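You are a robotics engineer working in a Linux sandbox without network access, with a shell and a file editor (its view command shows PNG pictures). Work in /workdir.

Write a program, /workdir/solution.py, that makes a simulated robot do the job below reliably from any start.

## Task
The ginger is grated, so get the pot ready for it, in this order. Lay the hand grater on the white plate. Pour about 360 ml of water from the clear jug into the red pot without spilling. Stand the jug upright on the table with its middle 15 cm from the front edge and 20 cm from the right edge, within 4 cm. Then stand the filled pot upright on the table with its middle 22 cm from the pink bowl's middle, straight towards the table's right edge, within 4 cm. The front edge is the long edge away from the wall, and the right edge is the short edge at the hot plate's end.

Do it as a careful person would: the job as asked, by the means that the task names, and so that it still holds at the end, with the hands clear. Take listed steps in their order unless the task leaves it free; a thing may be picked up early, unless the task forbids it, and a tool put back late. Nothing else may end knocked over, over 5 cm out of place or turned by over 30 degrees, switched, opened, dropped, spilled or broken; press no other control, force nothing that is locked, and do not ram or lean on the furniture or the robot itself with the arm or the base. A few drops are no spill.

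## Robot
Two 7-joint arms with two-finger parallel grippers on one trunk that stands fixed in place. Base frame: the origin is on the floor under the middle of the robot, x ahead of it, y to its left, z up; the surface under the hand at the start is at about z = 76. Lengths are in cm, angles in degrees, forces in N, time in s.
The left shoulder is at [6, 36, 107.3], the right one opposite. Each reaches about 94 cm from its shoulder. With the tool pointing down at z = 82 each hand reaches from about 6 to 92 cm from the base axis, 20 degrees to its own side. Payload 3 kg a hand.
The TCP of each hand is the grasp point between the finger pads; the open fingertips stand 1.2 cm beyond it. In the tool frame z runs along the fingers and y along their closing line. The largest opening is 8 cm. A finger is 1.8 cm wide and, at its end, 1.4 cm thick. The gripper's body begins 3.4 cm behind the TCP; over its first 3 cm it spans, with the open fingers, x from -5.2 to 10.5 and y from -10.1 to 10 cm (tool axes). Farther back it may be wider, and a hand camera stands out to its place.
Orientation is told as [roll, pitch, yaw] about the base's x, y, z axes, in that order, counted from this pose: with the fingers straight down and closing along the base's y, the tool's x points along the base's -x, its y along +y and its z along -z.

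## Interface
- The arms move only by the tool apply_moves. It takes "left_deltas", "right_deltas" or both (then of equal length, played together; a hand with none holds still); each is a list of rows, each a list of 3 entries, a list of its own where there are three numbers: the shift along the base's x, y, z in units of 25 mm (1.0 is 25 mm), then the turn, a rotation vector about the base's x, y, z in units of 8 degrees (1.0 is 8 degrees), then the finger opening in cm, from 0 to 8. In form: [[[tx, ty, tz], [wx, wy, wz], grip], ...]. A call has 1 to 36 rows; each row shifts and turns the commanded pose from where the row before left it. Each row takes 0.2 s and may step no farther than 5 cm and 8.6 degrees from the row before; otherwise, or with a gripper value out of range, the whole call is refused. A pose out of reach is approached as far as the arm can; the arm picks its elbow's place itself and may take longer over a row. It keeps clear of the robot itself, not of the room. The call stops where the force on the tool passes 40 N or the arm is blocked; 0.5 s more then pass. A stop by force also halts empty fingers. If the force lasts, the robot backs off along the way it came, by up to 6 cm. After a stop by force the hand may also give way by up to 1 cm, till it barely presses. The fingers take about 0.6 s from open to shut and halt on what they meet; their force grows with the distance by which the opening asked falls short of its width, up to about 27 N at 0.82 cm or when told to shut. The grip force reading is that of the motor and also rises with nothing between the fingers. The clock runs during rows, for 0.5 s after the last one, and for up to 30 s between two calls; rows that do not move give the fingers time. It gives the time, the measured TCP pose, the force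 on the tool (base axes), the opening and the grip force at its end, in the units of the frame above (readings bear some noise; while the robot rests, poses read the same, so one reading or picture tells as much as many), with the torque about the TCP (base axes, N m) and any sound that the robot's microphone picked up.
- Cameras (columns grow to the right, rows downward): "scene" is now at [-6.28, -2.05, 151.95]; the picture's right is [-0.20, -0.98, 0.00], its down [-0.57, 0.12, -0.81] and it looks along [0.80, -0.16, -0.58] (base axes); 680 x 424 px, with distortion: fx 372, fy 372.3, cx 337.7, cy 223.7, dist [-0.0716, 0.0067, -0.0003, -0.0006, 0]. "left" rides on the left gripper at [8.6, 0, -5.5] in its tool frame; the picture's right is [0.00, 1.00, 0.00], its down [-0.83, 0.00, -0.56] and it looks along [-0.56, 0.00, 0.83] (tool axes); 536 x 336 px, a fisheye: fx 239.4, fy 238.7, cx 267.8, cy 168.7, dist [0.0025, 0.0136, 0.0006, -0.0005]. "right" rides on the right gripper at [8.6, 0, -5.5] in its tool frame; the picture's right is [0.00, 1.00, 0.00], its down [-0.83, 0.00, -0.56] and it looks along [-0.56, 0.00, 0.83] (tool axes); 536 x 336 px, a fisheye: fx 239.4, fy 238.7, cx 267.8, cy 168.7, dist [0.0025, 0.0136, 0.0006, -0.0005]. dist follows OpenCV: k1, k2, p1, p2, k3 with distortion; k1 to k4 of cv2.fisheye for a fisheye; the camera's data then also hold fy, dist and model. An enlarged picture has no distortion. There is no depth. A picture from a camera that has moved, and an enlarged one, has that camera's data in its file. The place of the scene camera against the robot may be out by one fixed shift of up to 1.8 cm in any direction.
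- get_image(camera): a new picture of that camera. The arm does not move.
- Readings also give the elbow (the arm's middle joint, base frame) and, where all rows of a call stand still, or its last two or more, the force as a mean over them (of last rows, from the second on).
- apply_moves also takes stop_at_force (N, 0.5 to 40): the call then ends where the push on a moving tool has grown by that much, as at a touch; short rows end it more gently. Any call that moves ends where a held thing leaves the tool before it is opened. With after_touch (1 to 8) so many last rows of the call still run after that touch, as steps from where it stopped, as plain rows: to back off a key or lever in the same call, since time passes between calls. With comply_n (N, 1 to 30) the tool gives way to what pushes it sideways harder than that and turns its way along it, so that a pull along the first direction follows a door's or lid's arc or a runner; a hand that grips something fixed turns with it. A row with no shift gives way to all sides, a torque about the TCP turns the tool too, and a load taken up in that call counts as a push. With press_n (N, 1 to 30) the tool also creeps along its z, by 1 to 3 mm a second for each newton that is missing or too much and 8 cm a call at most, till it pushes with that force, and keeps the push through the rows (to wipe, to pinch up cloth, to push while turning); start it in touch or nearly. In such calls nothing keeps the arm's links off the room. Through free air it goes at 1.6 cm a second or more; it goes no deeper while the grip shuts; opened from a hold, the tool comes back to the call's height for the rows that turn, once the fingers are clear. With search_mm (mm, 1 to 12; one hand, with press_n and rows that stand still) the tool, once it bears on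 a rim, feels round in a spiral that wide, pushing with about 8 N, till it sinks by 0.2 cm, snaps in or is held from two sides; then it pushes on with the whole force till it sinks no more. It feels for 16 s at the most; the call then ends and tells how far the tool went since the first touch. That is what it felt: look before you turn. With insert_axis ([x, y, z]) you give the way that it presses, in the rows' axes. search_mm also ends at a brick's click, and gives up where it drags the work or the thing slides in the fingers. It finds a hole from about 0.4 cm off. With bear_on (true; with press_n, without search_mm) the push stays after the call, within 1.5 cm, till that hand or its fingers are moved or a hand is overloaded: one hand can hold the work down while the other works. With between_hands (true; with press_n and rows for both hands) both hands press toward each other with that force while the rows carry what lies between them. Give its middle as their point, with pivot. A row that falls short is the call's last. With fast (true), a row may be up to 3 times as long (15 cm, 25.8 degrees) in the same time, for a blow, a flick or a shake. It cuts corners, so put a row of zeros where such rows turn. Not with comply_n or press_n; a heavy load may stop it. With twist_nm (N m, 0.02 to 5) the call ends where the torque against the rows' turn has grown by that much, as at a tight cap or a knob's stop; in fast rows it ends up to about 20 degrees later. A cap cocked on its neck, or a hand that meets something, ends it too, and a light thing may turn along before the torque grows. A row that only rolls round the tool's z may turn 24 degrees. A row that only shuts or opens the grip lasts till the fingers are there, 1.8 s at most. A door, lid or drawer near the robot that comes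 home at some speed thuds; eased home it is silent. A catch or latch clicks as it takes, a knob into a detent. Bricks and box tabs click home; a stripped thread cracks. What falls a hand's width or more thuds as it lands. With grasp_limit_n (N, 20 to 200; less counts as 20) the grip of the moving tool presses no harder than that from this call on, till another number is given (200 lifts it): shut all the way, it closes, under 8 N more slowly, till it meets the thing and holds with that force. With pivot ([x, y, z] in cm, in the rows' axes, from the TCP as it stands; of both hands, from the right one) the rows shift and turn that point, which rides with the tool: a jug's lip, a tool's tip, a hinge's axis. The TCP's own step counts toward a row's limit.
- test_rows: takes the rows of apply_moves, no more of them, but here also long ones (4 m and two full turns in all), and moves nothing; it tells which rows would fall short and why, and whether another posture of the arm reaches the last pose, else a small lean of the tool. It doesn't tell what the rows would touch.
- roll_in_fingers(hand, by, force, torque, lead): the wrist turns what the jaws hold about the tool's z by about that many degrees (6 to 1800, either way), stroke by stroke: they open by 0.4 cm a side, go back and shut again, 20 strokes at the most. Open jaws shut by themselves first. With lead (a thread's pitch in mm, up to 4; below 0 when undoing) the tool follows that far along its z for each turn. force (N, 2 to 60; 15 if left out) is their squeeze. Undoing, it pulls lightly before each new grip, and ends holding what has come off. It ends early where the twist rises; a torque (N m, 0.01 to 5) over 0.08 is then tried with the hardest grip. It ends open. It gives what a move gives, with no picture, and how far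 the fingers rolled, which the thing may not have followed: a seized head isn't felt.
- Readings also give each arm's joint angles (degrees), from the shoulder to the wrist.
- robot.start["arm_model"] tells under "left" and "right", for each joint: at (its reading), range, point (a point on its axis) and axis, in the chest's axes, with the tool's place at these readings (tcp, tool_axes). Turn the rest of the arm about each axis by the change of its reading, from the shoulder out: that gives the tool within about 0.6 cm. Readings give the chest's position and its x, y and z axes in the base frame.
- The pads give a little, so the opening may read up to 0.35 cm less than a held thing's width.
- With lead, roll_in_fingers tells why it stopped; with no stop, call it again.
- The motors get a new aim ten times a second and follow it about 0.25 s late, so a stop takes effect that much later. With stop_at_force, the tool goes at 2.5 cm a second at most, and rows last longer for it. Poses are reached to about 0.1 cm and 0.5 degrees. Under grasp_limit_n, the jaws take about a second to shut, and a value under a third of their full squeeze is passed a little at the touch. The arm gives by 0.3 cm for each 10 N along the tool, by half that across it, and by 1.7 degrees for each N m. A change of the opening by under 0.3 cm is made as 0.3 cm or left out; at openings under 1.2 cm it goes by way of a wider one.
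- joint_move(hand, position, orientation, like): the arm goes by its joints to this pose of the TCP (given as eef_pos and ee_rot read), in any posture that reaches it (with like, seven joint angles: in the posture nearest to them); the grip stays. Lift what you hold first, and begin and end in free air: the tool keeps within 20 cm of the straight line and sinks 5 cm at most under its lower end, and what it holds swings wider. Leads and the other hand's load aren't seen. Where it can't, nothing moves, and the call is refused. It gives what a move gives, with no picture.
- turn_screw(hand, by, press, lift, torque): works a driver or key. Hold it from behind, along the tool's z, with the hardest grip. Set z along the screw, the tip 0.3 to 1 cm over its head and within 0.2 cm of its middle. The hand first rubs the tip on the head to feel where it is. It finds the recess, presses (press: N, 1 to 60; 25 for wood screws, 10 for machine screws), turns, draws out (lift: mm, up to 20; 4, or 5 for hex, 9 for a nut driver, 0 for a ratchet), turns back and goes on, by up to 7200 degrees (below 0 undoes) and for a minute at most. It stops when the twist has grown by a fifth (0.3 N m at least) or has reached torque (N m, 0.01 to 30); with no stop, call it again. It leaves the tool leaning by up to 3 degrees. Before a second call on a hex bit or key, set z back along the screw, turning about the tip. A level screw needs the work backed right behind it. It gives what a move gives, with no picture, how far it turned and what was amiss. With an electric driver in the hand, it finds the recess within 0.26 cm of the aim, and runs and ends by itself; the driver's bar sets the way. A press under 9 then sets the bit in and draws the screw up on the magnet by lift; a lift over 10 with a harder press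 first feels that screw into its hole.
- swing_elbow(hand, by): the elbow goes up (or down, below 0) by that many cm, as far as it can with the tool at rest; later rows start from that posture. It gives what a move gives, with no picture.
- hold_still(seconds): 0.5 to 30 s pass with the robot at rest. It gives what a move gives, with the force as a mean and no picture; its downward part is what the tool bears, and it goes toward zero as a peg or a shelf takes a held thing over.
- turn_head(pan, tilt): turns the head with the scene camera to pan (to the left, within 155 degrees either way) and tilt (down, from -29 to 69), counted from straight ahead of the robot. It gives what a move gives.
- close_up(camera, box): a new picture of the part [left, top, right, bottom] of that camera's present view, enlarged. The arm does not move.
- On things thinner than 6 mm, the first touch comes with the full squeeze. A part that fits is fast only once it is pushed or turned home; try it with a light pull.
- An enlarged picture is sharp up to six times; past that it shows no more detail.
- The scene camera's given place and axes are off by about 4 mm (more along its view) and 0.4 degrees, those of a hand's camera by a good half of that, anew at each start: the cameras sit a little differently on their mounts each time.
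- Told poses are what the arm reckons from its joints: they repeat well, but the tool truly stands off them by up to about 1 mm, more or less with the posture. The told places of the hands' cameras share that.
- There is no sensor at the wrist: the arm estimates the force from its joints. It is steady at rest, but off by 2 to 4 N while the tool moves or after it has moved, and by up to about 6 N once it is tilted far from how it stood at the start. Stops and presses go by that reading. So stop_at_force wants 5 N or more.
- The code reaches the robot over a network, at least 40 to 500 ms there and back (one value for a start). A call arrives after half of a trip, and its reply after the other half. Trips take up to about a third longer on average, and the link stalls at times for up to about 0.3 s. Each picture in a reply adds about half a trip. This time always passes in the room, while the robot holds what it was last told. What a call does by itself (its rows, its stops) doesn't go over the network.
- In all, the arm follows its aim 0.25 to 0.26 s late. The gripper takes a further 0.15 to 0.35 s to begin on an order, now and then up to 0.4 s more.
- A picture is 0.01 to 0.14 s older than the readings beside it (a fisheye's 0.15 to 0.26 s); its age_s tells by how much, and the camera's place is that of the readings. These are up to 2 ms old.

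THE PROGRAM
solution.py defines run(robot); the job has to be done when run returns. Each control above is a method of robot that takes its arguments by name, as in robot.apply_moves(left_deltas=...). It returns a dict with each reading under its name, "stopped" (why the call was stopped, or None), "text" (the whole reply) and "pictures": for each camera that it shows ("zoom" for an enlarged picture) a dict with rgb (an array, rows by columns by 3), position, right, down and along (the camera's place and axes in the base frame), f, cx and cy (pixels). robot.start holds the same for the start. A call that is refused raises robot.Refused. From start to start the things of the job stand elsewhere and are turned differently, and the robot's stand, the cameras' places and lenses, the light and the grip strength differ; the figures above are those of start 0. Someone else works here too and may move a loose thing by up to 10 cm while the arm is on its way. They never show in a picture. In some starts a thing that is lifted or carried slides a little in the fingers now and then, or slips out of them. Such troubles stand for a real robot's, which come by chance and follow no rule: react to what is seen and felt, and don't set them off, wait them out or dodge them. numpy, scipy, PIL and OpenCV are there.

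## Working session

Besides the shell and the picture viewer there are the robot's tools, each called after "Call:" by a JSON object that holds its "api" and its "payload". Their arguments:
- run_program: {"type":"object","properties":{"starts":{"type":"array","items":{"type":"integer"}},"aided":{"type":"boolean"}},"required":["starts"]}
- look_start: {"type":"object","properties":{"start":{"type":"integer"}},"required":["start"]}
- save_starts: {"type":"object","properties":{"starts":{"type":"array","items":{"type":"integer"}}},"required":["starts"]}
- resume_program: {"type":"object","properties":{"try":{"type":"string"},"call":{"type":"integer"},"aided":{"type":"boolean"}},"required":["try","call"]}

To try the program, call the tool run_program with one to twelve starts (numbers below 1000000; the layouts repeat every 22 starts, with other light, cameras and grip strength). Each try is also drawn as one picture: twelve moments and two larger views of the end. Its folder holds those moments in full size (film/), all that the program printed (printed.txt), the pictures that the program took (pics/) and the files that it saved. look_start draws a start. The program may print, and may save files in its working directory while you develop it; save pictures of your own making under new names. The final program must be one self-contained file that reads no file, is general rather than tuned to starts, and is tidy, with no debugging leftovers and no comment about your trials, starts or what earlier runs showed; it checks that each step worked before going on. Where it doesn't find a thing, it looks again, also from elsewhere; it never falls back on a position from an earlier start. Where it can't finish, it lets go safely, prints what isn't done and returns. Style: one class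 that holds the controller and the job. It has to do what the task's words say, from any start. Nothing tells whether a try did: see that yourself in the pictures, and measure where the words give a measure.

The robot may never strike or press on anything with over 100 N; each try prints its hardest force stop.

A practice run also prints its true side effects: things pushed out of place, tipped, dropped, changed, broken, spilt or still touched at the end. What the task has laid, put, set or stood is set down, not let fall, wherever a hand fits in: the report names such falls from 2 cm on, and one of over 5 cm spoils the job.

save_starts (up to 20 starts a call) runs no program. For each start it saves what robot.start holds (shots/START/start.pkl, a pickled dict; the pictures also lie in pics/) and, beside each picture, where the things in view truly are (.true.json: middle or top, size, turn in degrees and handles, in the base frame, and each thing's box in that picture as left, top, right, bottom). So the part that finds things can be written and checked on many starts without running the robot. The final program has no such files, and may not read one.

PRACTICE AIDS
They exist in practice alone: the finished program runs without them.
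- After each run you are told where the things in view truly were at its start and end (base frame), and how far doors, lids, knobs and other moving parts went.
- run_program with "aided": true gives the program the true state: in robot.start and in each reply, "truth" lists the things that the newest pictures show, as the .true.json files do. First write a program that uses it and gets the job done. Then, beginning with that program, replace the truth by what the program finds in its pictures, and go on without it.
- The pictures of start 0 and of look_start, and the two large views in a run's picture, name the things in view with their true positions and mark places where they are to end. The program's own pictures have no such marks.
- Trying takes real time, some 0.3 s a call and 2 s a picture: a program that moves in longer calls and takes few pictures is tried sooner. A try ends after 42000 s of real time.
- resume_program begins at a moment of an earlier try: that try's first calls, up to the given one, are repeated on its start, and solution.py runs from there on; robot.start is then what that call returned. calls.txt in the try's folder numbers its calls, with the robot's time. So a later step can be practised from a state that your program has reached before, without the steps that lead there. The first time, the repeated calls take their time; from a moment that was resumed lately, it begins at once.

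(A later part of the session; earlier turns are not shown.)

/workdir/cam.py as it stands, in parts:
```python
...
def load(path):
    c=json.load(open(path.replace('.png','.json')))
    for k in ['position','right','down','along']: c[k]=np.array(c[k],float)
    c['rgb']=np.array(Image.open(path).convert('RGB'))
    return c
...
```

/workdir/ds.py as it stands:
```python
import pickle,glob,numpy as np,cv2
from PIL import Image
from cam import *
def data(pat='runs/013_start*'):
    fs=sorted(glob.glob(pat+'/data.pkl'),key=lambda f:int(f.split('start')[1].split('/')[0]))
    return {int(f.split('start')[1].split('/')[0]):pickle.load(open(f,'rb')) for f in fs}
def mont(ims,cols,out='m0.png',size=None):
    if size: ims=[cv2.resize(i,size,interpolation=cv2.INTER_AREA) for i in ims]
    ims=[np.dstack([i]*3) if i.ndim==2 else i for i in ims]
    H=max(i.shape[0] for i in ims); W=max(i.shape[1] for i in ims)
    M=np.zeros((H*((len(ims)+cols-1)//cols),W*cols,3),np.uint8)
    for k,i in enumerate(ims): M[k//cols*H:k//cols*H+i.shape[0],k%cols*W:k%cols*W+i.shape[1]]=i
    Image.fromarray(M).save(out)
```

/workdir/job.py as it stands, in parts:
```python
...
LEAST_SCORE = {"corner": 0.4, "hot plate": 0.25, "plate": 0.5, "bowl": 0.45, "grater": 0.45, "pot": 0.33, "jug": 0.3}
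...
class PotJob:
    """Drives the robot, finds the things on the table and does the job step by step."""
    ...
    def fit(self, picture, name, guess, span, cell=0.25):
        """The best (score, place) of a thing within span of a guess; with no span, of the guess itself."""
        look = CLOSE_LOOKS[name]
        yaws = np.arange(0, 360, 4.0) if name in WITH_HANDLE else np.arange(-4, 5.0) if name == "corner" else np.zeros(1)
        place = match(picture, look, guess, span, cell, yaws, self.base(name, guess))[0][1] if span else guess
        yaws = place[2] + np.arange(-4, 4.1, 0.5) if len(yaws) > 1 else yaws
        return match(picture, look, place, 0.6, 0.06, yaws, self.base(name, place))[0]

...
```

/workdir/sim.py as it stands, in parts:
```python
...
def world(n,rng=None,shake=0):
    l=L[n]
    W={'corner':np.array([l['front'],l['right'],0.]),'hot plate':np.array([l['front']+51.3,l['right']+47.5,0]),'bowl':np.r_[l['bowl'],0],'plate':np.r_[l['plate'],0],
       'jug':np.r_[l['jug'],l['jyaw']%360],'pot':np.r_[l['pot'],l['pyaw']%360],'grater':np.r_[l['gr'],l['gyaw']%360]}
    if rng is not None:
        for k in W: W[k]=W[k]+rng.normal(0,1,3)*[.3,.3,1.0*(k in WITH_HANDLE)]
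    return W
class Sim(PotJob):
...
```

Call:
{"api": "run_program", "payload": {"starts": [228,230,231,233,234,236,238,239,240,241]}}

```text
start 228: the program ran to its end; ended at 344 s after 173 calls; force stops 0; side effects: none; picture: runs/032_start228/film.png
truly, at the start (base frame, cm): hand grater middle [52.5, 6.5, 76.9], turned 45.0 degrees; side plate middle [55.8, 32.3, 76.9], turned 129.0 degrees; water jug middle [51.8, -16.8, 86.5], turned -99.0 degrees; red milk pot middle [71.6, -20.4, 81.3], turned -98.0 degrees; dark wooden table top [80.5, 25.0, 76.0], turned -90.0 degrees; sponge middle [72.5, -41.0, 77.6]; right hot plate heat dial middle [87.8, -37.0, 80.3], turned to 210.0 degrees (shut 210.0, open 0.0); pink plastic bowl middle [82.8, 27.0, 79.0], turned -90.0 degrees; left hot plate heat dial middle [87.8, -14.0, 80.3], turned to 210.0 degrees (shut 210.0, open 0.0)
truly, at the end (base frame, cm): hand grater middle [56.0, 32.2, 78.4], turned 46.0 degrees; side plate middle [55.8, 32.3, 76.9], turned 129.0 degrees; water jug middle [51.6, -30.9, 86.5], turned -162.0 degrees; red milk pot middle [80.0, 6.0, 81.3], turned -179.0 degrees; dark wooden table top [80.5, 25.0, 76.0], turned -90.0 degrees; ginger piece middle [50.3, 55.1, 77.0], turned -90.0 degrees
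truly, parts that move: right hot plate heat dial turns from 210 (shut) to 0 (open) degrees: 210 at the start, 210 to 210 on the way, 210 at the end; left hot plate heat dial turns from 210 (shut) to 0 (open) degrees: 210 at the start, 210 to 210 on the way, 210 at the end; dial turns from 0 (shut) to 355 (open) degrees: 0 at the start, 0 to 0 on the way, 0 at the end
Done: about 352 ml poured.

start 230: the program ran to its end; ended at 270 s after 144 calls; force stops 0; side effects: none; picture: runs/032_start230/film.png
truly, at the start (base frame, cm): hand grater middle [89.7, 16.0, 76.9], turned -75.0 degrees; side plate middle [59.2, 22.9, 76.9], turned 90.0 degrees; water jug middle [51.6, -12.3, 86.5], turned -172.0 degrees; red milk pot middle [71.6, -5.6, 81.3], turned -98.0 degrees; dark wooden table top [80.5, 20.0, 76.0], turned -90.0 degrees
truly, at the end (base frame, cm): hand grater middle [59.0, 22.5, 78.5], turned 59.0 degrees; side plate middle [59.2, 22.9, 76.9], turned 90.0 degrees; water jug middle [51.8, -35.2, 86.5], turned -162.0 degrees; red milk pot middle [71.6, 23.8, 81.3], turned -179.0 degrees; dark wooden table top [80.5, 20.0, 76.0], turned -90.0 degrees; ginger piece middle [50.3, 50.1, 77.0], turned -90.0 degrees
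truly, parts that move: left hot plate heat dial turns from 210 (shut) to 0 (open) degrees: 210 at the start, 210 to 210 on the way, 210 at the end; kitchen scale tare button slides from 0 (shut) to 2 (open) mm: -0 at the start, -0 to -0 on the way, -0 at the end; dial turns from 0 (shut) to 355 (open) degrees: 0 at the start, 0 to 0 on the way, 0 at the end; right hot plate heat dial turns from 210 (shut) to 0 (open) degrees: 210 at the start, 210 to 210 on the way, 210 at the end
Done: about 362 ml poured.

start 231: the program ran to its end; ended at 385 s after 170 calls; force stops 0; side effects: none; picture: runs/032_start231/film.png
truly, at the start (base frame, cm): hand grater middle [69.9, 27.5, 76.9], turned 94.0 degrees; side plate middle [43.5, 15.8, 76.9], turned 178.0 degrees; water jug middle [41.5, -14.4, 86.5], turned 12.0 degrees; red milk pot middle [66.6, -15.8, 81.3], turned -98.0 degrees; dark wooden table top [75.5, 15.0, 76.0], turned -90.0 degrees; left hot plate heat dial middle [82.8, -24.0, 80.3], turned to 210.0 degrees (shut 210.0, open 0.0); sponge middle [67.5, -51.0, 77.6]
truly, at the end (base frame, cm): hand grater middle [43.4, 15.1, 78.5], turned 94.0 degrees; side plate middle [43.5, 15.8, 76.9], turned 177.0 degrees; water jug middle [46.7, -40.3, 86.5], turned -161.0 degrees; red milk pot middle [81.7, -4.1, 81.3], turned -179.0 degrees; dark wooden table top [75.5, 15.0, 76.0], turned -90.0 degrees; ginger piece middle [45.3, 45.1, 77.0], turned -90.0 degrees; ginger root middle [55.1, 55.1, 77.1], turned -90.0 degrees
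truly, parts that move: left hot plate heat dial turns from 210 (shut) to 0 (open) degrees: 210 at the start, 210 to 210 on the way, 210 at the end; right hot plate heat dial turns from 210 (shut) to 0 (open) degrees: 210 at the start, 210 to 210 on the way, 210 at the end; dial turns from 0 (shut) to 355 (open) degrees: 0 at the start, 0 to 0 on the way, 0 at the end
Done: about 379 ml poured.

start 233: the program ran to its end; ended at 283 s after 167 calls; force stops 0; side effects: none; picture: runs/032_start233/film.png
truly, at the start (base frame, cm): hand grater middle [74.4, 39.5, 76.9], turned 110.0 degrees; side plate middle [53.2, 34.0, 76.9], turned -49.0 degrees; water jug middle [54.4, 0.3, 86.5], turned 102.0 degrees; red milk pot middle [71.6, -5.2, 81.3], turned -98.0 degrees; dark wooden table top [80.5, 25.0, 76.0], turned -90.0 degrees; pink plastic bowl middle [89.5, 26.3, 79.0], turned -90.0 degrees; ginger piece middle [50.3, 55.1, 77.0], turned -90.0 degrees; left hot plate heat dial middle [87.8, -14.0, 80.3], turned to 210.0 degrees (shut 210.0, open 0.0)
truly, at the end (base frame, cm): hand grater middle [53.5, 33.9, 78.4], turned 110.0 degrees; side plate middle [53.2, 34.0, 76.9], turned -49.0 degrees; water jug middle [51.5, -30.7, 86.5], turned -164.0 degrees; red milk pot middle [86.4, 4.4, 81.3], turned -170.0 degrees; dark wooden table top [80.5, 25.0, 76.0], turned -90.0 degrees; ginger piece middle [50.3, 55.1, 77.0], turned -90.0 degrees
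truly, parts that move: left hot plate heat dial turns from 210 (shut) to 0 (open) degrees: 210 at the start, 210 to 210 on the way, 210 at the end; right hot plate heat dial turns from 210 (shut) to 0 (open) degrees: 210 at the start, 210 to 210 on the way, 210 at the end; dial turns from 0 (shut) to 355 (open) degrees: 0 at the start, 0 to 0 on the way, 0 at the end; kitchen scale tare button slides from 0 (shut) to 2 (open) mm: -0 at the start, -0 to -0 on the way, -0 at the end
Done: about 356 ml poured.

start 234: the program ran to its end; ended at 367 s after 185 calls; force stops 0; side effects: none; picture: runs/032_start234/film.png
truly, at the start (base frame, cm): hand grater middle [71.2, 33.2, 76.9], turned 84.0 degrees; side plate middle [52.6, 26.0, 76.9], turned -122.0 degrees; water jug middle [44.3, -0.9, 86.5], turned -63.0 degrees; red milk pot middle [69.7, -0.5, 81.3], turned 2.0 degrees; dark wooden table top [75.5, 15.0, 76.0], turned -90.0 degrees; pink plastic bowl middle [83.2, 20.2, 79.0], turned -90.0 degrees; left hot plate heat dial middle [82.8, -24.0, 80.3], turned to 210.0 degrees (shut 210.0, open 0.0); ginger piece middle [45.3, 45.1, 77.0], turned -90.0 degrees; ginger root middle [55.1, 55.1, 77.1], turned -90.0 degrees
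truly, at the end (base frame, cm): hand grater middle [52.4, 26.3, 78.4], turned 85.0 degrees; side plate middle [52.6, 26.0, 76.9], turned -122.0 degrees; water jug middle [46.9, -40.6, 86.5], turned -162.0 degrees; red milk pot middle [80.4, -1.1, 81.3], turned -179.0 degrees; dark wooden table top [75.5, 15.0, 76.0], turned -90.0 degrees; ginger piece middle [45.3, 45.1, 77.0], turned -90.0 degrees; ginger root middle [55.1, 55.1, 77.1], turned -90.0 degrees
truly, parts that move: left hot plate heat dial turns from 210 (shut) to 0 (open) degrees: 210 at the start, 210 to 210 on the way, 210 at the end; kitchen scale tare button slides from 0 (shut) to 2 (open) mm: -0 at the start, -0 to -0 on the way, -0 at the end; right hot plate heat dial turns from 210 (shut) to 0 (open) degrees: 210 at the start, 210 to 210 on the way, 210 at the end; dial turns from 0 (shut) to 355 (open) degrees: 0 at the start, 0 to 0 on the way, 0 at the end
Done: about 382 ml poured.

start 236: the program ran to its end; ended at 314 s after 174 calls; force stops 0; side effects: none; picture: runs/032_start236/film.png
truly, at the start (base frame, cm): hand grater middle [89.6, 20.1, 76.9], turned -31.0 degrees; side plate middle [51.9, 15.7, 76.9], turned -130.0 degrees; water jug middle [48.6, -15.3, 86.5], turned 98.0 degrees; red milk pot middle [78.8, -4.9, 81.3], turned -94.0 degrees; dark wooden table top [85.5, 25.0, 76.0], turned -90.0 degrees
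truly, at the end (base frame, cm): hand grater middle [52.0, 16.1, 78.4], turned -33.0 degrees; side plate middle [51.9, 15.7, 76.9], turned -130.0 degrees; water jug middle [57.0, -29.9, 86.5], turned -162.0 degrees; red milk pot middle [87.9, 16.9, 81.3], turned -180.0 degrees; dark wooden table top [85.5, 25.0, 76.0], turned -90.0 degrees; ginger piece middle [55.3, 55.1, 77.0], turned -90.0 degrees
truly, parts that move: left hot plate heat dial turns from 210 (shut) to 0 (open) degrees: 210 at the start, 210 to 210 on the way, 210 at the end; right hot plate heat dial turns from 210 (shut) to 0 (open) degrees: 210 at the start, 210 to 210 on the way, 210 at the end; kitchen scale tare button slides from 0 (shut) to 2 (open) mm: -0 at the start, -0 to -0 on the way, -0 at the end; dial turns from 0 (shut) to 355 (open) degrees: 0 at the start, 0 to 0 on the way, 0 at the end
Done: about 371 ml poured.

start 238: the program ran to its end; ended at 357 s after 191 calls; force stops 0; side effects: none; picture: runs/032_start238/film.png
truly, at the start (base frame, cm): hand grater middle [78.5, 11.4, 76.9], turned -16.0 degrees; side plate middle [51.8, 36.0, 76.9], turned 21.0 degrees; water jug middle [46.1, -22.8, 86.5], turned -98.0 degrees; red milk pot middle [71.6, -16.7, 81.3], turned -98.0 degrees; dark wooden table top [80.5, 30.0, 76.0], turned -90.0 degrees; pink plastic bowl middle [82.2, 33.7, 79.0], turned -90.0 degrees
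truly, at the end (base frame, cm): hand grater middle [52.3, 35.7, 78.4], turned -17.0 degrees; side plate middle [51.8, 36.0, 76.9], turned 21.0 degrees; water jug middle [51.7, -25.3, 86.5], turned -163.0 degrees; red milk pot middle [78.7, 12.7, 81.3], turned 179.0 degrees; dark wooden table top [80.5, 30.0, 76.0], turned -90.0 degrees; ginger piece middle [50.3, 60.1, 77.0], turned -90.0 degrees
truly, parts that move: left hot plate heat dial turns from 210 (shut) to 0 (open) degrees: 210 at the start, 210 to 210 on the way, 210 at the end; right hot plate heat dial turns from 210 (shut) to 0 (open) degrees: 210 at the start, 210 to 210 on the way, 210 at the end; dial turns from 0 (shut) to 355 (open) degrees: 0 at the start, 0 to 0 on the way, 0 at the end
Done: about 359 ml poured.

start 239: the program ran to its end; ended at 347 s after 173 calls; force stops 0; side effects: none; picture: runs/032_start239/film.png
truly, at the start (base frame, cm): hand grater middle [86.9, 12.2, 76.9], turned -26.0 degrees; side plate middle [55.8, 15.9, 76.9], turned -27.0 degrees; water jug middle [57.0, -13.1, 86.5], turned -90.0 degrees; red milk pot middle [76.6, -19.4, 81.3], turned -98.0 degrees; dark wooden table top [85.5, 25.0, 76.0], turned -90.0 degrees; sponge middle [77.5, -41.0, 77.6]
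truly, at the end (base frame, cm): hand grater middle [55.7, 16.1, 78.4], turned -27.0 degrees; side plate middle [55.8, 15.9, 76.9], turned -27.0 degrees; water jug middle [56.6, -30.1, 86.5], turned -163.0 degrees; red milk pot middle [87.3, 11.2, 81.3], turned 179.0 degrees; dark wooden table top [85.5, 25.0, 76.0], turned -90.0 degrees; ginger piece middle [55.3, 55.1, 77.0], turned -90.0 degrees
truly, parts that move: left hot plate heat dial turns from 210 (shut) to 0 (open) degrees: 210 at the start, 210 to 210 on the way, 210 at the end; right hot plate heat dial turns from 210 (shut) to 0 (open) degrees: 210 at the start, 210 to 210 on the way, 210 at the end; dial turns from 0 (shut) to 355 (open) degrees: 0 at the start, 0 to 0 on the way, 0 at the end
Done: about 359 ml poured.

start 240: the program ran to its end; ended at 277 s after 164 calls; force stops 0; side effects: none; picture: runs/032_start240/film.png
truly, at the start (base frame, cm): hand grater middle [85.5, 37.2, 76.9], turned 121.0 degrees; side plate middle [61.5, 36.1, 76.9], turned 149.0 degrees; water jug middle [50.4, 1.1, 86.5], turned 155.0 degrees; red milk pot middle [76.6, 8.7, 81.3], turned -98.0 degrees; dark wooden table top [85.5, 30.0, 76.0], turned -90.0 degrees
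truly, at the end (base frame, cm): hand grater middle [61.5, 36.0, 78.4], turned 121.0 degrees; side plate middle [61.5, 36.1, 76.9], turned 149.0 degrees; water jug middle [56.8, -25.5, 86.5], turned -161.0 degrees; red milk pot middle [84.2, 41.2, 81.3], turned -179.0 degrees; dark wooden table top [85.5, 30.0, 76.0], turned -90.0 degrees
truly, parts that move: left hot plate heat dial turns from 210 (shut) to 0 (open) degrees: 210 at the start, 210 to 210 on the way, 210 at the end; kitchen scale tare button slides from 0 (shut) to 2 (open) mm: -0 at the start, -0 to -0 on the way, -0 at the end; dial turns from 0 (shut) to 355 (open) degrees: 0 at the start, 0 to 0 on the way, 0 at the end; right hot plate heat dial turns from 210 (shut) to 0 (open) degrees: 210 at the start, 210 to 210 on the way, 210 at the end
Done: about 336 ml poured.

start 241: the program ran to its end; ended at 341 s after 175 calls; force stops 0; side effects: none; picture: runs/032_start241/film.png
truly, at the start (base frame, cm): hand grater middle [76.9, 9.1, 76.9], turned 11.0 degrees; side plate middle [50.6, 30.6, 76.9], turned -58.0 degrees; water jug middle [51.8, -8.4, 86.5], turned 3.0 degrees; red milk pot middle [77.8, -24.4, 81.3], turned -98.0 degrees; dark wooden table top [80.5, 20.0, 76.0], turned -90.0 degrees
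truly, at the end (base frame, cm): hand grater middle [50.0, 30.6, 78.5], turned 11.0 degrees; side plate middle [50.6, 30.6, 76.9], turned -58.0 degrees; water jug middle [51.4, -35.1, 86.5], turned -163.0 degrees; red milk pot middle [81.1, 8.8, 81.3], turned -179.0 degrees; dark wooden table top [80.5, 20.0, 76.0], turned -90.0 degrees; ginger piece middle [50.3, 50.1, 77.0], turned -90.0 degrees
truly, parts that move: left hot plate heat dial turns from 210 (shut) to 0 (open) degrees: 210 at the start, 210 to 210 on the way, 210 at the end; right hot plate heat dial turns from 210 (shut) to 0 (open) degrees: 210 at the start, 210 to 210 on the way, 210 at the end; dial turns from 0 (shut) to 355 (open) degrees: 0 at the start, 0 to 0 on the way, 0 at the end
Done: about 362 ml poured.
```

```bash
cd /workdir && python - <<'EOF'
import glob,cv2,json,numpy as np
from ds import mont
ds=sorted(glob.glob('runs/032_start*'))
ims=[]
for d in ds:
    f=cv2.imread(d+'/film.png')[...,::-1]; a=f[660:920,60:640].copy()
    cv2.putText(a,d[-3:],(5,22),0,0.8,(255,255,255),2); ims.append(a)
mont(ims[:6],2,'v.png'); 
im2=ims[6:]
mont(im2,2,'v2.png')
z=[]
for d in ds:
    js=[j for j in sorted(glob.glob(d+'/pics/*_zoom.json'))]
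    n=[int(j.split('/')[-1][:3]) for j in js]
    k=max(i for i in range(1,len(n)) if n[i]-n[i-1]<=2)
    a=cv2.imread(js[k][:-5]+'.png')[...,::-1]; a=cv2.resize(a,(250,250),interpolation=cv2.INTER_AREA); a=(255*(a/255)**0.7).astype(np.uint8).copy()
    cv2.putText(a,d[-3:],(5,22),0,0.8,(255,255,0),2); z.append(a)
mont(z,5,'v3.png')
EOF
for d in runs/032_start*; do echo $d holds $(grep -c hold_still $d/calls.txt) zooms $(grep -c close_up $d/calls.txt) $(grep -v "^[0-9]* [0-9.]* s [a-z_]*$" $d/calls.txt | head -2); done
```

```text
runs/032_start228 holds 4 zooms 29
runs/032_start230 holds 3 zooms 26
runs/032_start231 holds 4 zooms 27
runs/032_start233 holds 4 zooms 29
runs/032_start234 holds 5 zooms 29
runs/032_start236 holds 4 zooms 27
runs/032_start238 holds 5 zooms 30
runs/032_start239 holds 4 zooms 29
runs/032_start240 holds 4 zooms 28
runs/032_start241 holds 4 zooms 30
```

View /workdir/v.png

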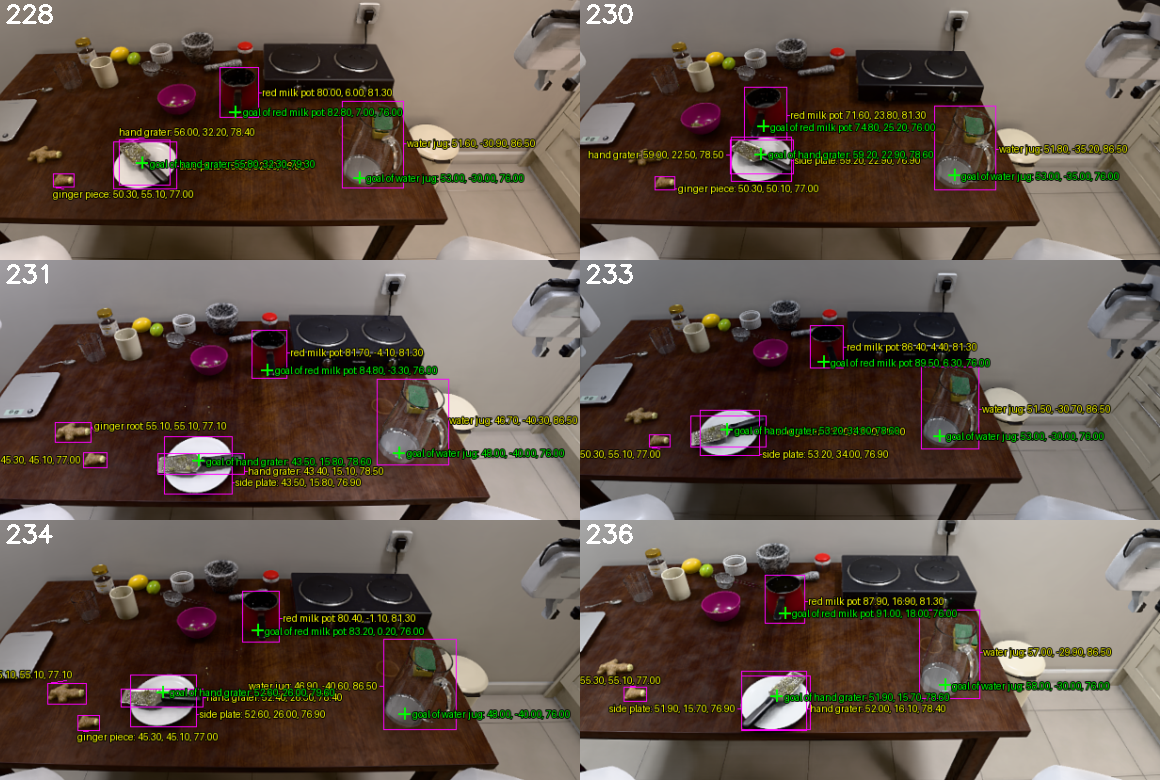

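View /workdir/v2.png

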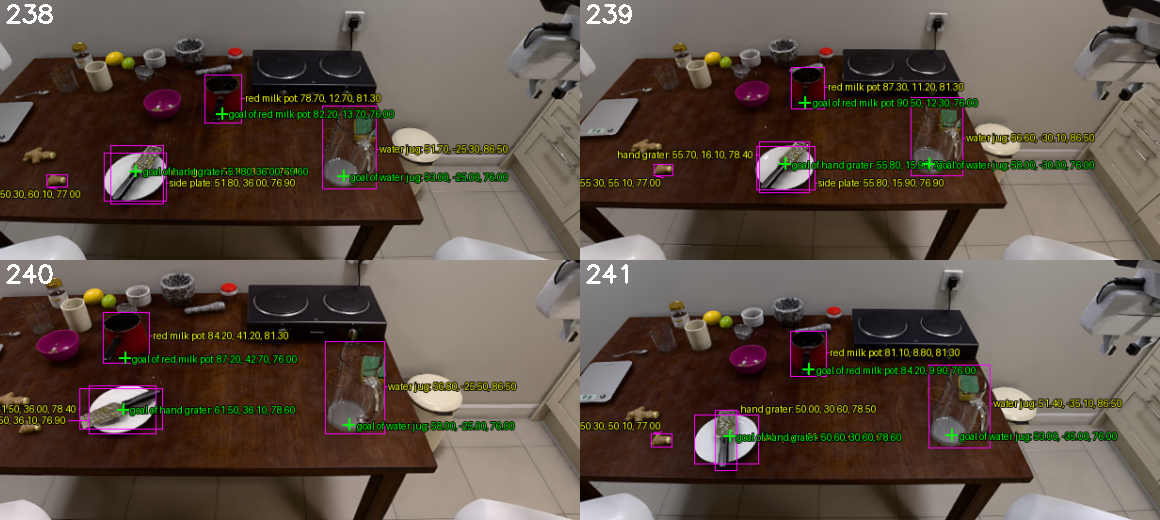

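View /workdir/v3.png

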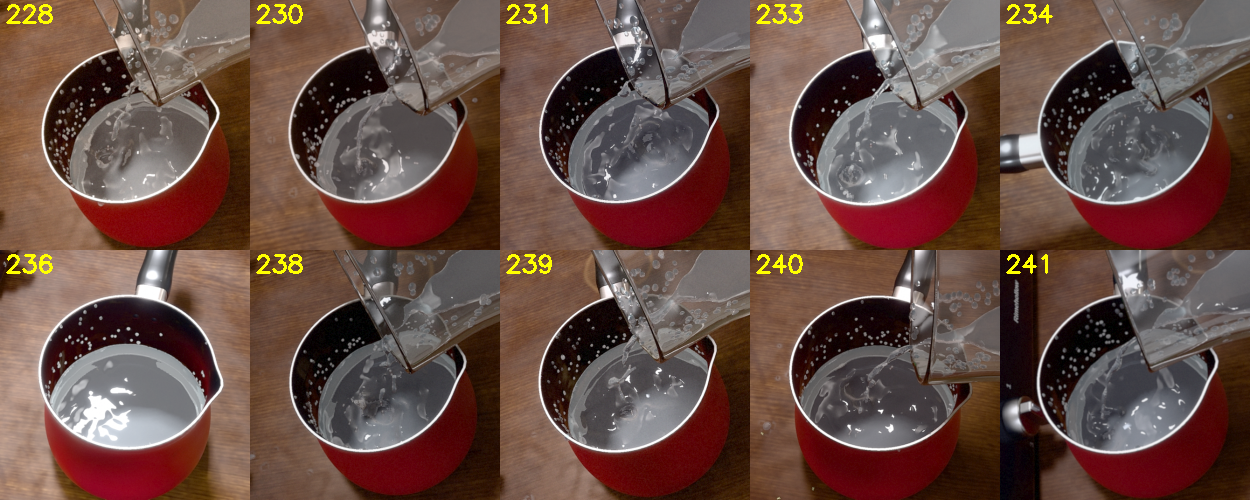

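```bash
cd /workdir && cat > after.py <<'EOF'
import glob,json,sys,numpy as np
from PIL import Image
from sim import *
for n in (234,238):
    d='runs/032_start%d'%n; calls=[l.split() for l in open(d+'/calls.txt')]
    s=Sim(world(n%22)); print('==',n)
    for i,c in enumerate(calls):
        if c[3]!='get_image': continue
        fs=[f for f in glob.glob(d+'/pics/%03d_*.json'%(int(c[0])+1))+glob.glob(d+'/pics/%03d_*.json'%int(c[0])) if 'zoom' not in f and 'true' not in f]
        if not fs or 'scene' in fs[0]: continue
        j=json.load(open(fs[0])); pic=dict(j,rgb=np.array(Image.open(fs[0][:-5]+'.png').convert('RGB')))
        p=np.array(j['position']); a=np.array(j['along']); near=calls[i-1][3]=='hold_still'
        t=p+a*(82-p[2])/a[2]; res=[]
        for nm in ('grater','pot','jug'):
            sc,pl=PotJob.fit(s,pic,nm,t,12)
            if sc>LEAST_SCORE[nm]*(0.8 if near else 1.05): res.append('%s %.2f %s'%(nm,sc,pl.round(1)))
        k=0
        while i+1+k<len(calls) and calls[i+1+k][3]=='apply_moves': k+=1
        if near or res: print(c[0],c[1],'NEAR then %d moves'%k if near else '', res)
EOF
python after.py
```

```text
== 234
11 18.2  ['pot 0.63 [63.7 -0.9  2. ]']
15 25.4  ['grater 0.54 [71.7 33.1 79.5]']
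24 46.0 NEAR then 8 moves ['jug 0.33 [ 43.4   1.1 296. ]']
61 129.8  ['pot 0.59 [63.5 -0.7  1.5]', 'jug 0.35 [ 43.    1.4 295.5]']
166 322.5  ['pot 0.72 [63.3 -0.8  2.5]']
171 334.0 NEAR then 8 moves ['pot 0.36 [ 63.8  -1.3 350.5]']
184 362.4  ['pot 0.36 [ 63.7  -1.3 350.5]']
== 238
8 12.9  ['pot 0.58 [ 72.6 -10.5 262. ]']
13 24.3  ['grater 0.80 [ 78.5  11.8 343.5]']
24 48.1 NEAR then 8 moves ['jug 0.48 [ 46.5 -20.1 261.5]']
172 327.6  ['pot 0.60 [ 72.4 -10.3 262. ]']
188 350.6  ['pot 0.70 [ 72.8 -10.6 144. ]', 'jug 0.32 [ 70.5  -8.9 142. ]']
```

```bash
cd /workdir && cat > after.py <<'EOF'
import glob,json,sys,numpy as np
from PIL import Image
from sim import *
for n in map(int,sys.argv[2:]):
    d='runs/%s_start%d'%(sys.argv[1],n); calls=[l.split() for l in open(d+'/calls.txt')]
    s=Sim(world(n%22)); print('==',n)
    files=[f for f in sorted(glob.glob(d+'/pics/*.json')) if 'true' not in f and '/000_' not in f]
    idx=[i for i,c in enumerate(calls) if c[3] in('get_image','close_up')]
    print(len(files),len(idx))
    for i,f in zip(idx,files):
        c=calls[i]
        if c[3]!='get_image' or 'scene' in f: continue
        j=json.load(open(f)); pic=dict(j,rgb=np.array(Image.open(f[:-5]+'.png').convert('RGB')))
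        p=np.array(j['position']); a=np.array(j['along']); near=calls[i-1][3]=='hold_still'
        t=p+a*(82-p[2])/a[2]; res=[]
        for nm in ('grater','pot','jug'):
            sc,pl=PotJob.fit(s,pic,nm,t,12)
            if sc>LEAST_SCORE[nm]*(0.8 if near else 1.05): res.append('%s %.2f %s'%(nm,sc,pl.round(1)))
        k=0
        while i+1+k<len(calls) and calls[i+1+k][3]=='apply_moves': k+=1
        if near or res: print(c[0],c[1],f[-14:-5],'NEAR then %d moves'%k if near else '', res)
EOF
python after.py 032 234 238
```

```text
== 234
61 61
9 14.5 /011_left  ['pot 0.63 [63.7 -0.9  2. ]']
13 20.4 /016_left  ['grater 0.54 [71.7 33.1 79.5]']
17 30.9 /022_left  ['grater 0.60 [71.6 32.8 83. ]']
19 34.6 /024_left  ['jug 0.33 [ 43.4   1.1 296. ]']
24 46.0 /030_left NEAR then 8 moves ['grater 0.56 [71.1 32.6 83.5]', 'pot 0.29 [ 62.5  37.1 310. ]', 'jug 0.25 [ 60.1  24.8 182. ]']
34 69.0 /044_left  ['grater 0.58 [52.6 25.2 85.5]']
36 70.0 /046_left  ['grater 0.60 [52.6 25.2 85.5]']
39 79.2 050_right  ['pot 0.73 [63.2 -0.9  2.5]']
42 88.4 /054_left  ['jug 0.35 [ 43.3   1.1 296. ]']
47 96.6 /061_left NEAR then 8 moves ['pot 0.59 [63.5 -0.7  1.5]', 'jug 0.35 [ 43.    1.4 295.5]']
58 120.7 076_right  ['pot 0.70 [63.2 -0.9  2.5]']
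61 129.8 /080_left  ['jug 0.33 [ 44.   -0.3 201. ]']
65 136.6 /084_left  ['jug 0.34 [ 4.40e+01 -2.00e-01  2.01e+02]']
72 149.5 /093_left  ['pot 0.55 [63.5 -1.1  1.5]']
73 149.7 /094_left  ['pot 0.53 [63.5 -1.1  1.5]']
131 235.7 /160_left  ['jug 0.38 [ 49.3 -40.1 198.5]']
137 248.1 167_right  ['pot 0.72 [63.3 -0.8  2.5]']
141 258.5 172_right NEAR then 1 moves ['pot 0.36 [ 63.8  -1.3 350.5]']
148 276.5 180_right  ['pot 0.71 [63.2 -0.8  2.5]']
152 286.2 184_right NEAR then 8 moves ['pot 0.36 [ 63.7  -1.3 350.5]', 'jug 0.25 [64.7 -4.5 88.5]']
166 322.5 201_right  ['pot 0.60 [ 63.2  -1.  167. ]']
171 334.0 /206_left NEAR then 8 moves ['grater 0.43 [ 48.6   3.  168.5]', 'pot 0.56 [ 63.6  -1.  167.5]']
184 362.4 221_right  ['pot 0.66 [ 86.6  -1.1 180.5]', 'jug 0.32 [ 88.   -1.9 173.5]']
== 238
62 62
8 12.9 009_right  ['pot 0.58 [ 72.6 -10.5 262. ]']
11 22.1 /013_left  ['grater 0.80 [ 78.5  11.8 343.5]']
17 34.5 /022_left  ['grater 0.69 [ 78.2  11.6 342. ]']
19 37.4 /024_left  ['jug 0.48 [ 46.5 -20.1 261.5]']
24 48.1 /030_left NEAR then 8 moves ['grater 0.77 [ 78.3  11.4 343.5]', 'pot 0.28 [ 84.6  18.3 203. ]']
36 70.6 /045_left  ['grater 0.49 [ 52.6  35.4 342.5]']
39 77.7 050_right  ['pot 0.57 [ 72.6 -10.5 262. ]', 'jug 0.32 [ 72.1 -13.3 260. ]']
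42 87.5 /054_left  ['jug 0.47 [ 46.5 -20.  261.5]']
47 96.1 /061_left NEAR then 8 moves ['jug 0.30 [ 46.5 -20.7 261.5]']
58 121.5 076_right  ['pot 0.57 [ 72.5 -10.5 262.5]']
61 131.1 /080_left  ['jug 0.38 [ 46.6 -20.7 195.5]']
65 137.7 /084_left  ['jug 0.36 [ 46.6 -20.8 195.5]']
68 142.0 /088_left  ['jug 0.34 [ 46.6 -20.7 194. ]']
72 151.9 /093_left  ['pot 0.68 [ 72.7 -10.4 262. ]']
73 152.2 /094_left  ['pot 0.67 [ 72.7 -10.4 262. ]']
133 237.7 /161_left  ['jug 0.40 [ 54.  -24.2 197.5]']
139 252.0 169_right  ['pot 0.61 [ 72.6 -10.5 262. ]']
143 259.7 173_right NEAR then 8 moves ['pot 0.60 [ 72.4 -10.3 262. ]']
157 294.3 189_right  ['pot 0.70 [ 72.8 -10.6 144. ]', 'jug 0.32 [ 70.5  -8.9 142. ]']
162 307.3 /195_left NEAR then 8 moves ['pot 0.62 [ 72.6 -10.2 144.5]']
174 329.4 /208_left  ['pot 0.76 [ 84.5  13.  180. ]']
178 335.1 /213_left NEAR then 8 moves ['pot 0.58 [ 84.4  12.9 179.5]']
190 352.4 /225_left  ['pot 0.76 [ 84.8  12.8 179. ]']
```

```bash
cd /workdir && cmp job.py solution.py && python - <<'EOF'
import ast,re
src=open('solution.py').read(); t=ast.parse(src)
names=[n.name for n in ast.walk(t) if isinstance(n,ast.FunctionDef)]+[x.id for n in t.body if isinstance(n,ast.Assign) for tg in n.targets for x in ast.walk(tg) if isinstance(x,ast.Name)]
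print('used once:',[n for n in names if len(re.findall(r'\b'+n+r'\b',src))<2])
print([l.strip() for l in src.splitlines() if '#' in l and not l.strip().startswith('# ')])
EOF
sed -n '/^    def plan_carry/,/^    # Holding the jug/p' solution.py; sed -n '/^    def fill_pot/,$p' solution.py
```

```text
used once: ['__init__']
[]
    def plan_carry(self, name, start, goals, grips, lifts=(1.7, 5.5, 12, 23)):
        """The lowest way to the first goal that an arm can manage: (hand, grip, route), or None."""
        holds = [(hand, grip) for grip in grips for hand in HANDS if self.can_grasp(hand, name, standing(start) @ grip[0])]
        holds = [(hand, grip) for hand, grip in holds if (hand, id(grip)) not in self.failed_holds] or holds
        for lift, some_holds, goal in itertools.product(lifts, (holds[:12], holds[12:150]), goals):
            end = standing(goal, self.base(name, goal))
            fitting = [(hand, grip) for hand, grip in some_holds if self.can_grasp(hand, name, end @ grip[0])]
            for route in self.routes(name, start, goal, lift) if fitting else []:
                for hand, grip in fitting:
                    if self.reaches(hand, route @ grip[0]) and self.arm_clear(hand, route @ grip[0], name):
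                        return hand, grip, route
        return None

    def approach(self, name, hand, grip, tool):
        """Bring the open hand near a pose on a thing; tell whether it got there and the thing is still in its place."""
        ready = backed(tool, 7)
        self.park(*HANDS.keys() - {hand})
        self.openings[hand] = grip[1]
        if self.jump(hand, self.hover(hand, ready)) and self.move(hand, [ready], step=3):
            return self.unmoved(hand, name)
        self.failed_holds.add((hand, id(grip)))
        return False

    def carry(self, name, hand, grip, route):
        """Pick a thing up, carry it low and set it down. The caller looks at what came of it."""
        on_thing, opening, (thinnest, thickest) = grip
        tools = route @ on_thing
        if self.approach(name, hand, grip, tools[0]):
            if self.move(hand, [backed(tools[0], 3), tools[0]], step=1.2) and thinnest < self.set_fingers(hand, 0.0) < thickest:
                self.loaded[hand] = True
                if self.move(hand, tools[1:2], step=0.5) and self.state[hand + "_width"] > thinnest:
                    self.move(hand, tools[2:-1], step=1.6, twist=5)
                place = self.places[name] = self.held_place(hand, on_thing)
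                if self.state[hand + "_width"] > thinnest:
                    self.move(hand, [standing(place, self.base(name, place)) @ on_thing], step=0.3, stop_at_force=20)
            else:
                self.failed_holds.add((hand, id(grip)))
            self.set_fingers(hand, opening)
            self.loaded[hand] = False
            self.move(hand, [backed(self.pose(hand), 7)], step=2)
        self.move(hand, [self.hover(hand, self.pose(hand))])

    def slide(self, name, hand, press, route):
        """Slide a flat thing along the table under the shut fingertips. The caller looks at what came of it."""
        tools = route @ press[0]
        if self.approach(name, hand, press, tools[0]):
            self.set_fingers(hand, 0.0)
            if self.move(hand, [backed(tools[0], 3), tools[0]], step=1.2):
                rows = self.rows(hand, [tools[0]] * 8 + list(tools[2:]), 1.0, 5)[:36]
                self.call("apply_moves", **{hand + "_deltas": rows}, press_n=10, insert_axis=[0, 0, -1])
                self.places[name] = self.held_place(hand, press[0])
            self.move(hand, [shifted(self.pose(hand), 2 * UP), shifted(backed(self.pose(hand), 7), 2 * UP)], step=2)
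        self.openings[hand] = press[1]
        self.move(hand, [self.hover(hand, self.pose(hand))])

    def held_place(self, hand, on_thing):
        """The place of the thing in a hand."""
        thing = (self.aims[hand] if self.loaded[hand] else self.pose(hand)) @ np.linalg.inv(on_thing)
        return np.r_[thing[:2, 3], azimuth(thing[:3, 0])]

    def relocate(self, name, goals, grips):
        plan = self.plan_carry(name, self.places[name], list(itertools.islice(goals, 40)), grips)
        if plan is None:
            raise RuntimeError(f"no arm can take the {name} where it has to go")
        self.carry(name, *plan)

    # Holding the jug by its handle
    def fill_pot(self):
        for _ in range(TRIES + 2):
            if self.filled():
                return
            pot = self.find("pot")
            jug = self.find("jug")
            yaw = self.pour_yaw(pot)
            if yaw is None:
                goals = (place for place in self.free_places("pot", (100, -90, 130), 16)
                         if apart(place, self.pot_spot()) > 3 * TOLERANCE and all(map(self.pour_yaw, around(place))))
                self.relocate("pot", goals, POT_RIM_GRIPS)
            elif self.route_to_pot(jug, yaw) is None:
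                goals = (place for place in self.free_places("jug", (200, 185, 215), 20)
                         if apart(place, self.jug_spot()) > 2 * TOLERANCE
                         and all(self.route_to_pot(near, yaw) is not None for near in around(place)))
                self.relocate("jug", goals, JUG_RIM_GRIPS)
            elif self.hook_jug():
                try:
                    self.pour(yaw)
                finally:
                    self.set_jug_down()
                    self.unhook_jug()
        raise RuntimeError(f"the pot has only about {self.water:.0f} ml")

    def stand_jug(self):
        for _ in range(TRIES):
            jug = self.find("jug")
            if self.off_spot("jug", self.jug_spot()) < TOLERANCE - 1.5:
                return
            self.relocate("jug", [self.jug_goal(jug[2] + spin) for spin in (0, 45, -45, 90, -90)], JUG_RIM_GRIPS)
        raise RuntimeError("the jug does not come to stand at its spot")

    def stand_pot(self):
        for _ in range(TRIES):
            self.find("bowl")
            pot = self.find("pot")
            if self.off_spot("pot", self.pot_spot()) < TOLERANCE - 0.45:
                return
            goals = self.pot_goals()
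            plan = self.plan_carry("pot", pot, goals, POT_HANDLE_GRIPS, lifts=(1.7,))
            if plan:
                self.carry("pot", *plan)
            else:
                stages = (place for place in self.free_places("pot", (170, 145, 195), 32)
                          if apart(place, self.pot_spot()) > 2 * TOLERANCE
                          and self.plan_carry("pot", place, goals[:3], POT_HANDLE_GRIPS, lifts=(1.7,)))
                self.relocate("pot", stages, POT_RIM_GRIPS)
        raise RuntimeError("the pot does not come to stand at its spot")

    def run(self):
        steps = [("finding the things", self.look_around), ("laying the grater on the plate", self.lay_grater),
                 ("pouring the water", self.fill_pot), ("standing the jug", self.stand_jug),
                 ("standing the pot", self.stand_pot)]
        for index, (_, step) in enumerate(steps):
            try:
                step()
            except (RuntimeError, self.robot.Refused) as trouble:
                print(f"Not done: {', '.join(title for title, _ in steps[index:])} ({trouble}).")
                break
        else:
            print(f"Done: about {self.water:.0f} ml poured.")
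        self.park(*HANDS)


def run(robot):
    PotJob(robot).run()
```

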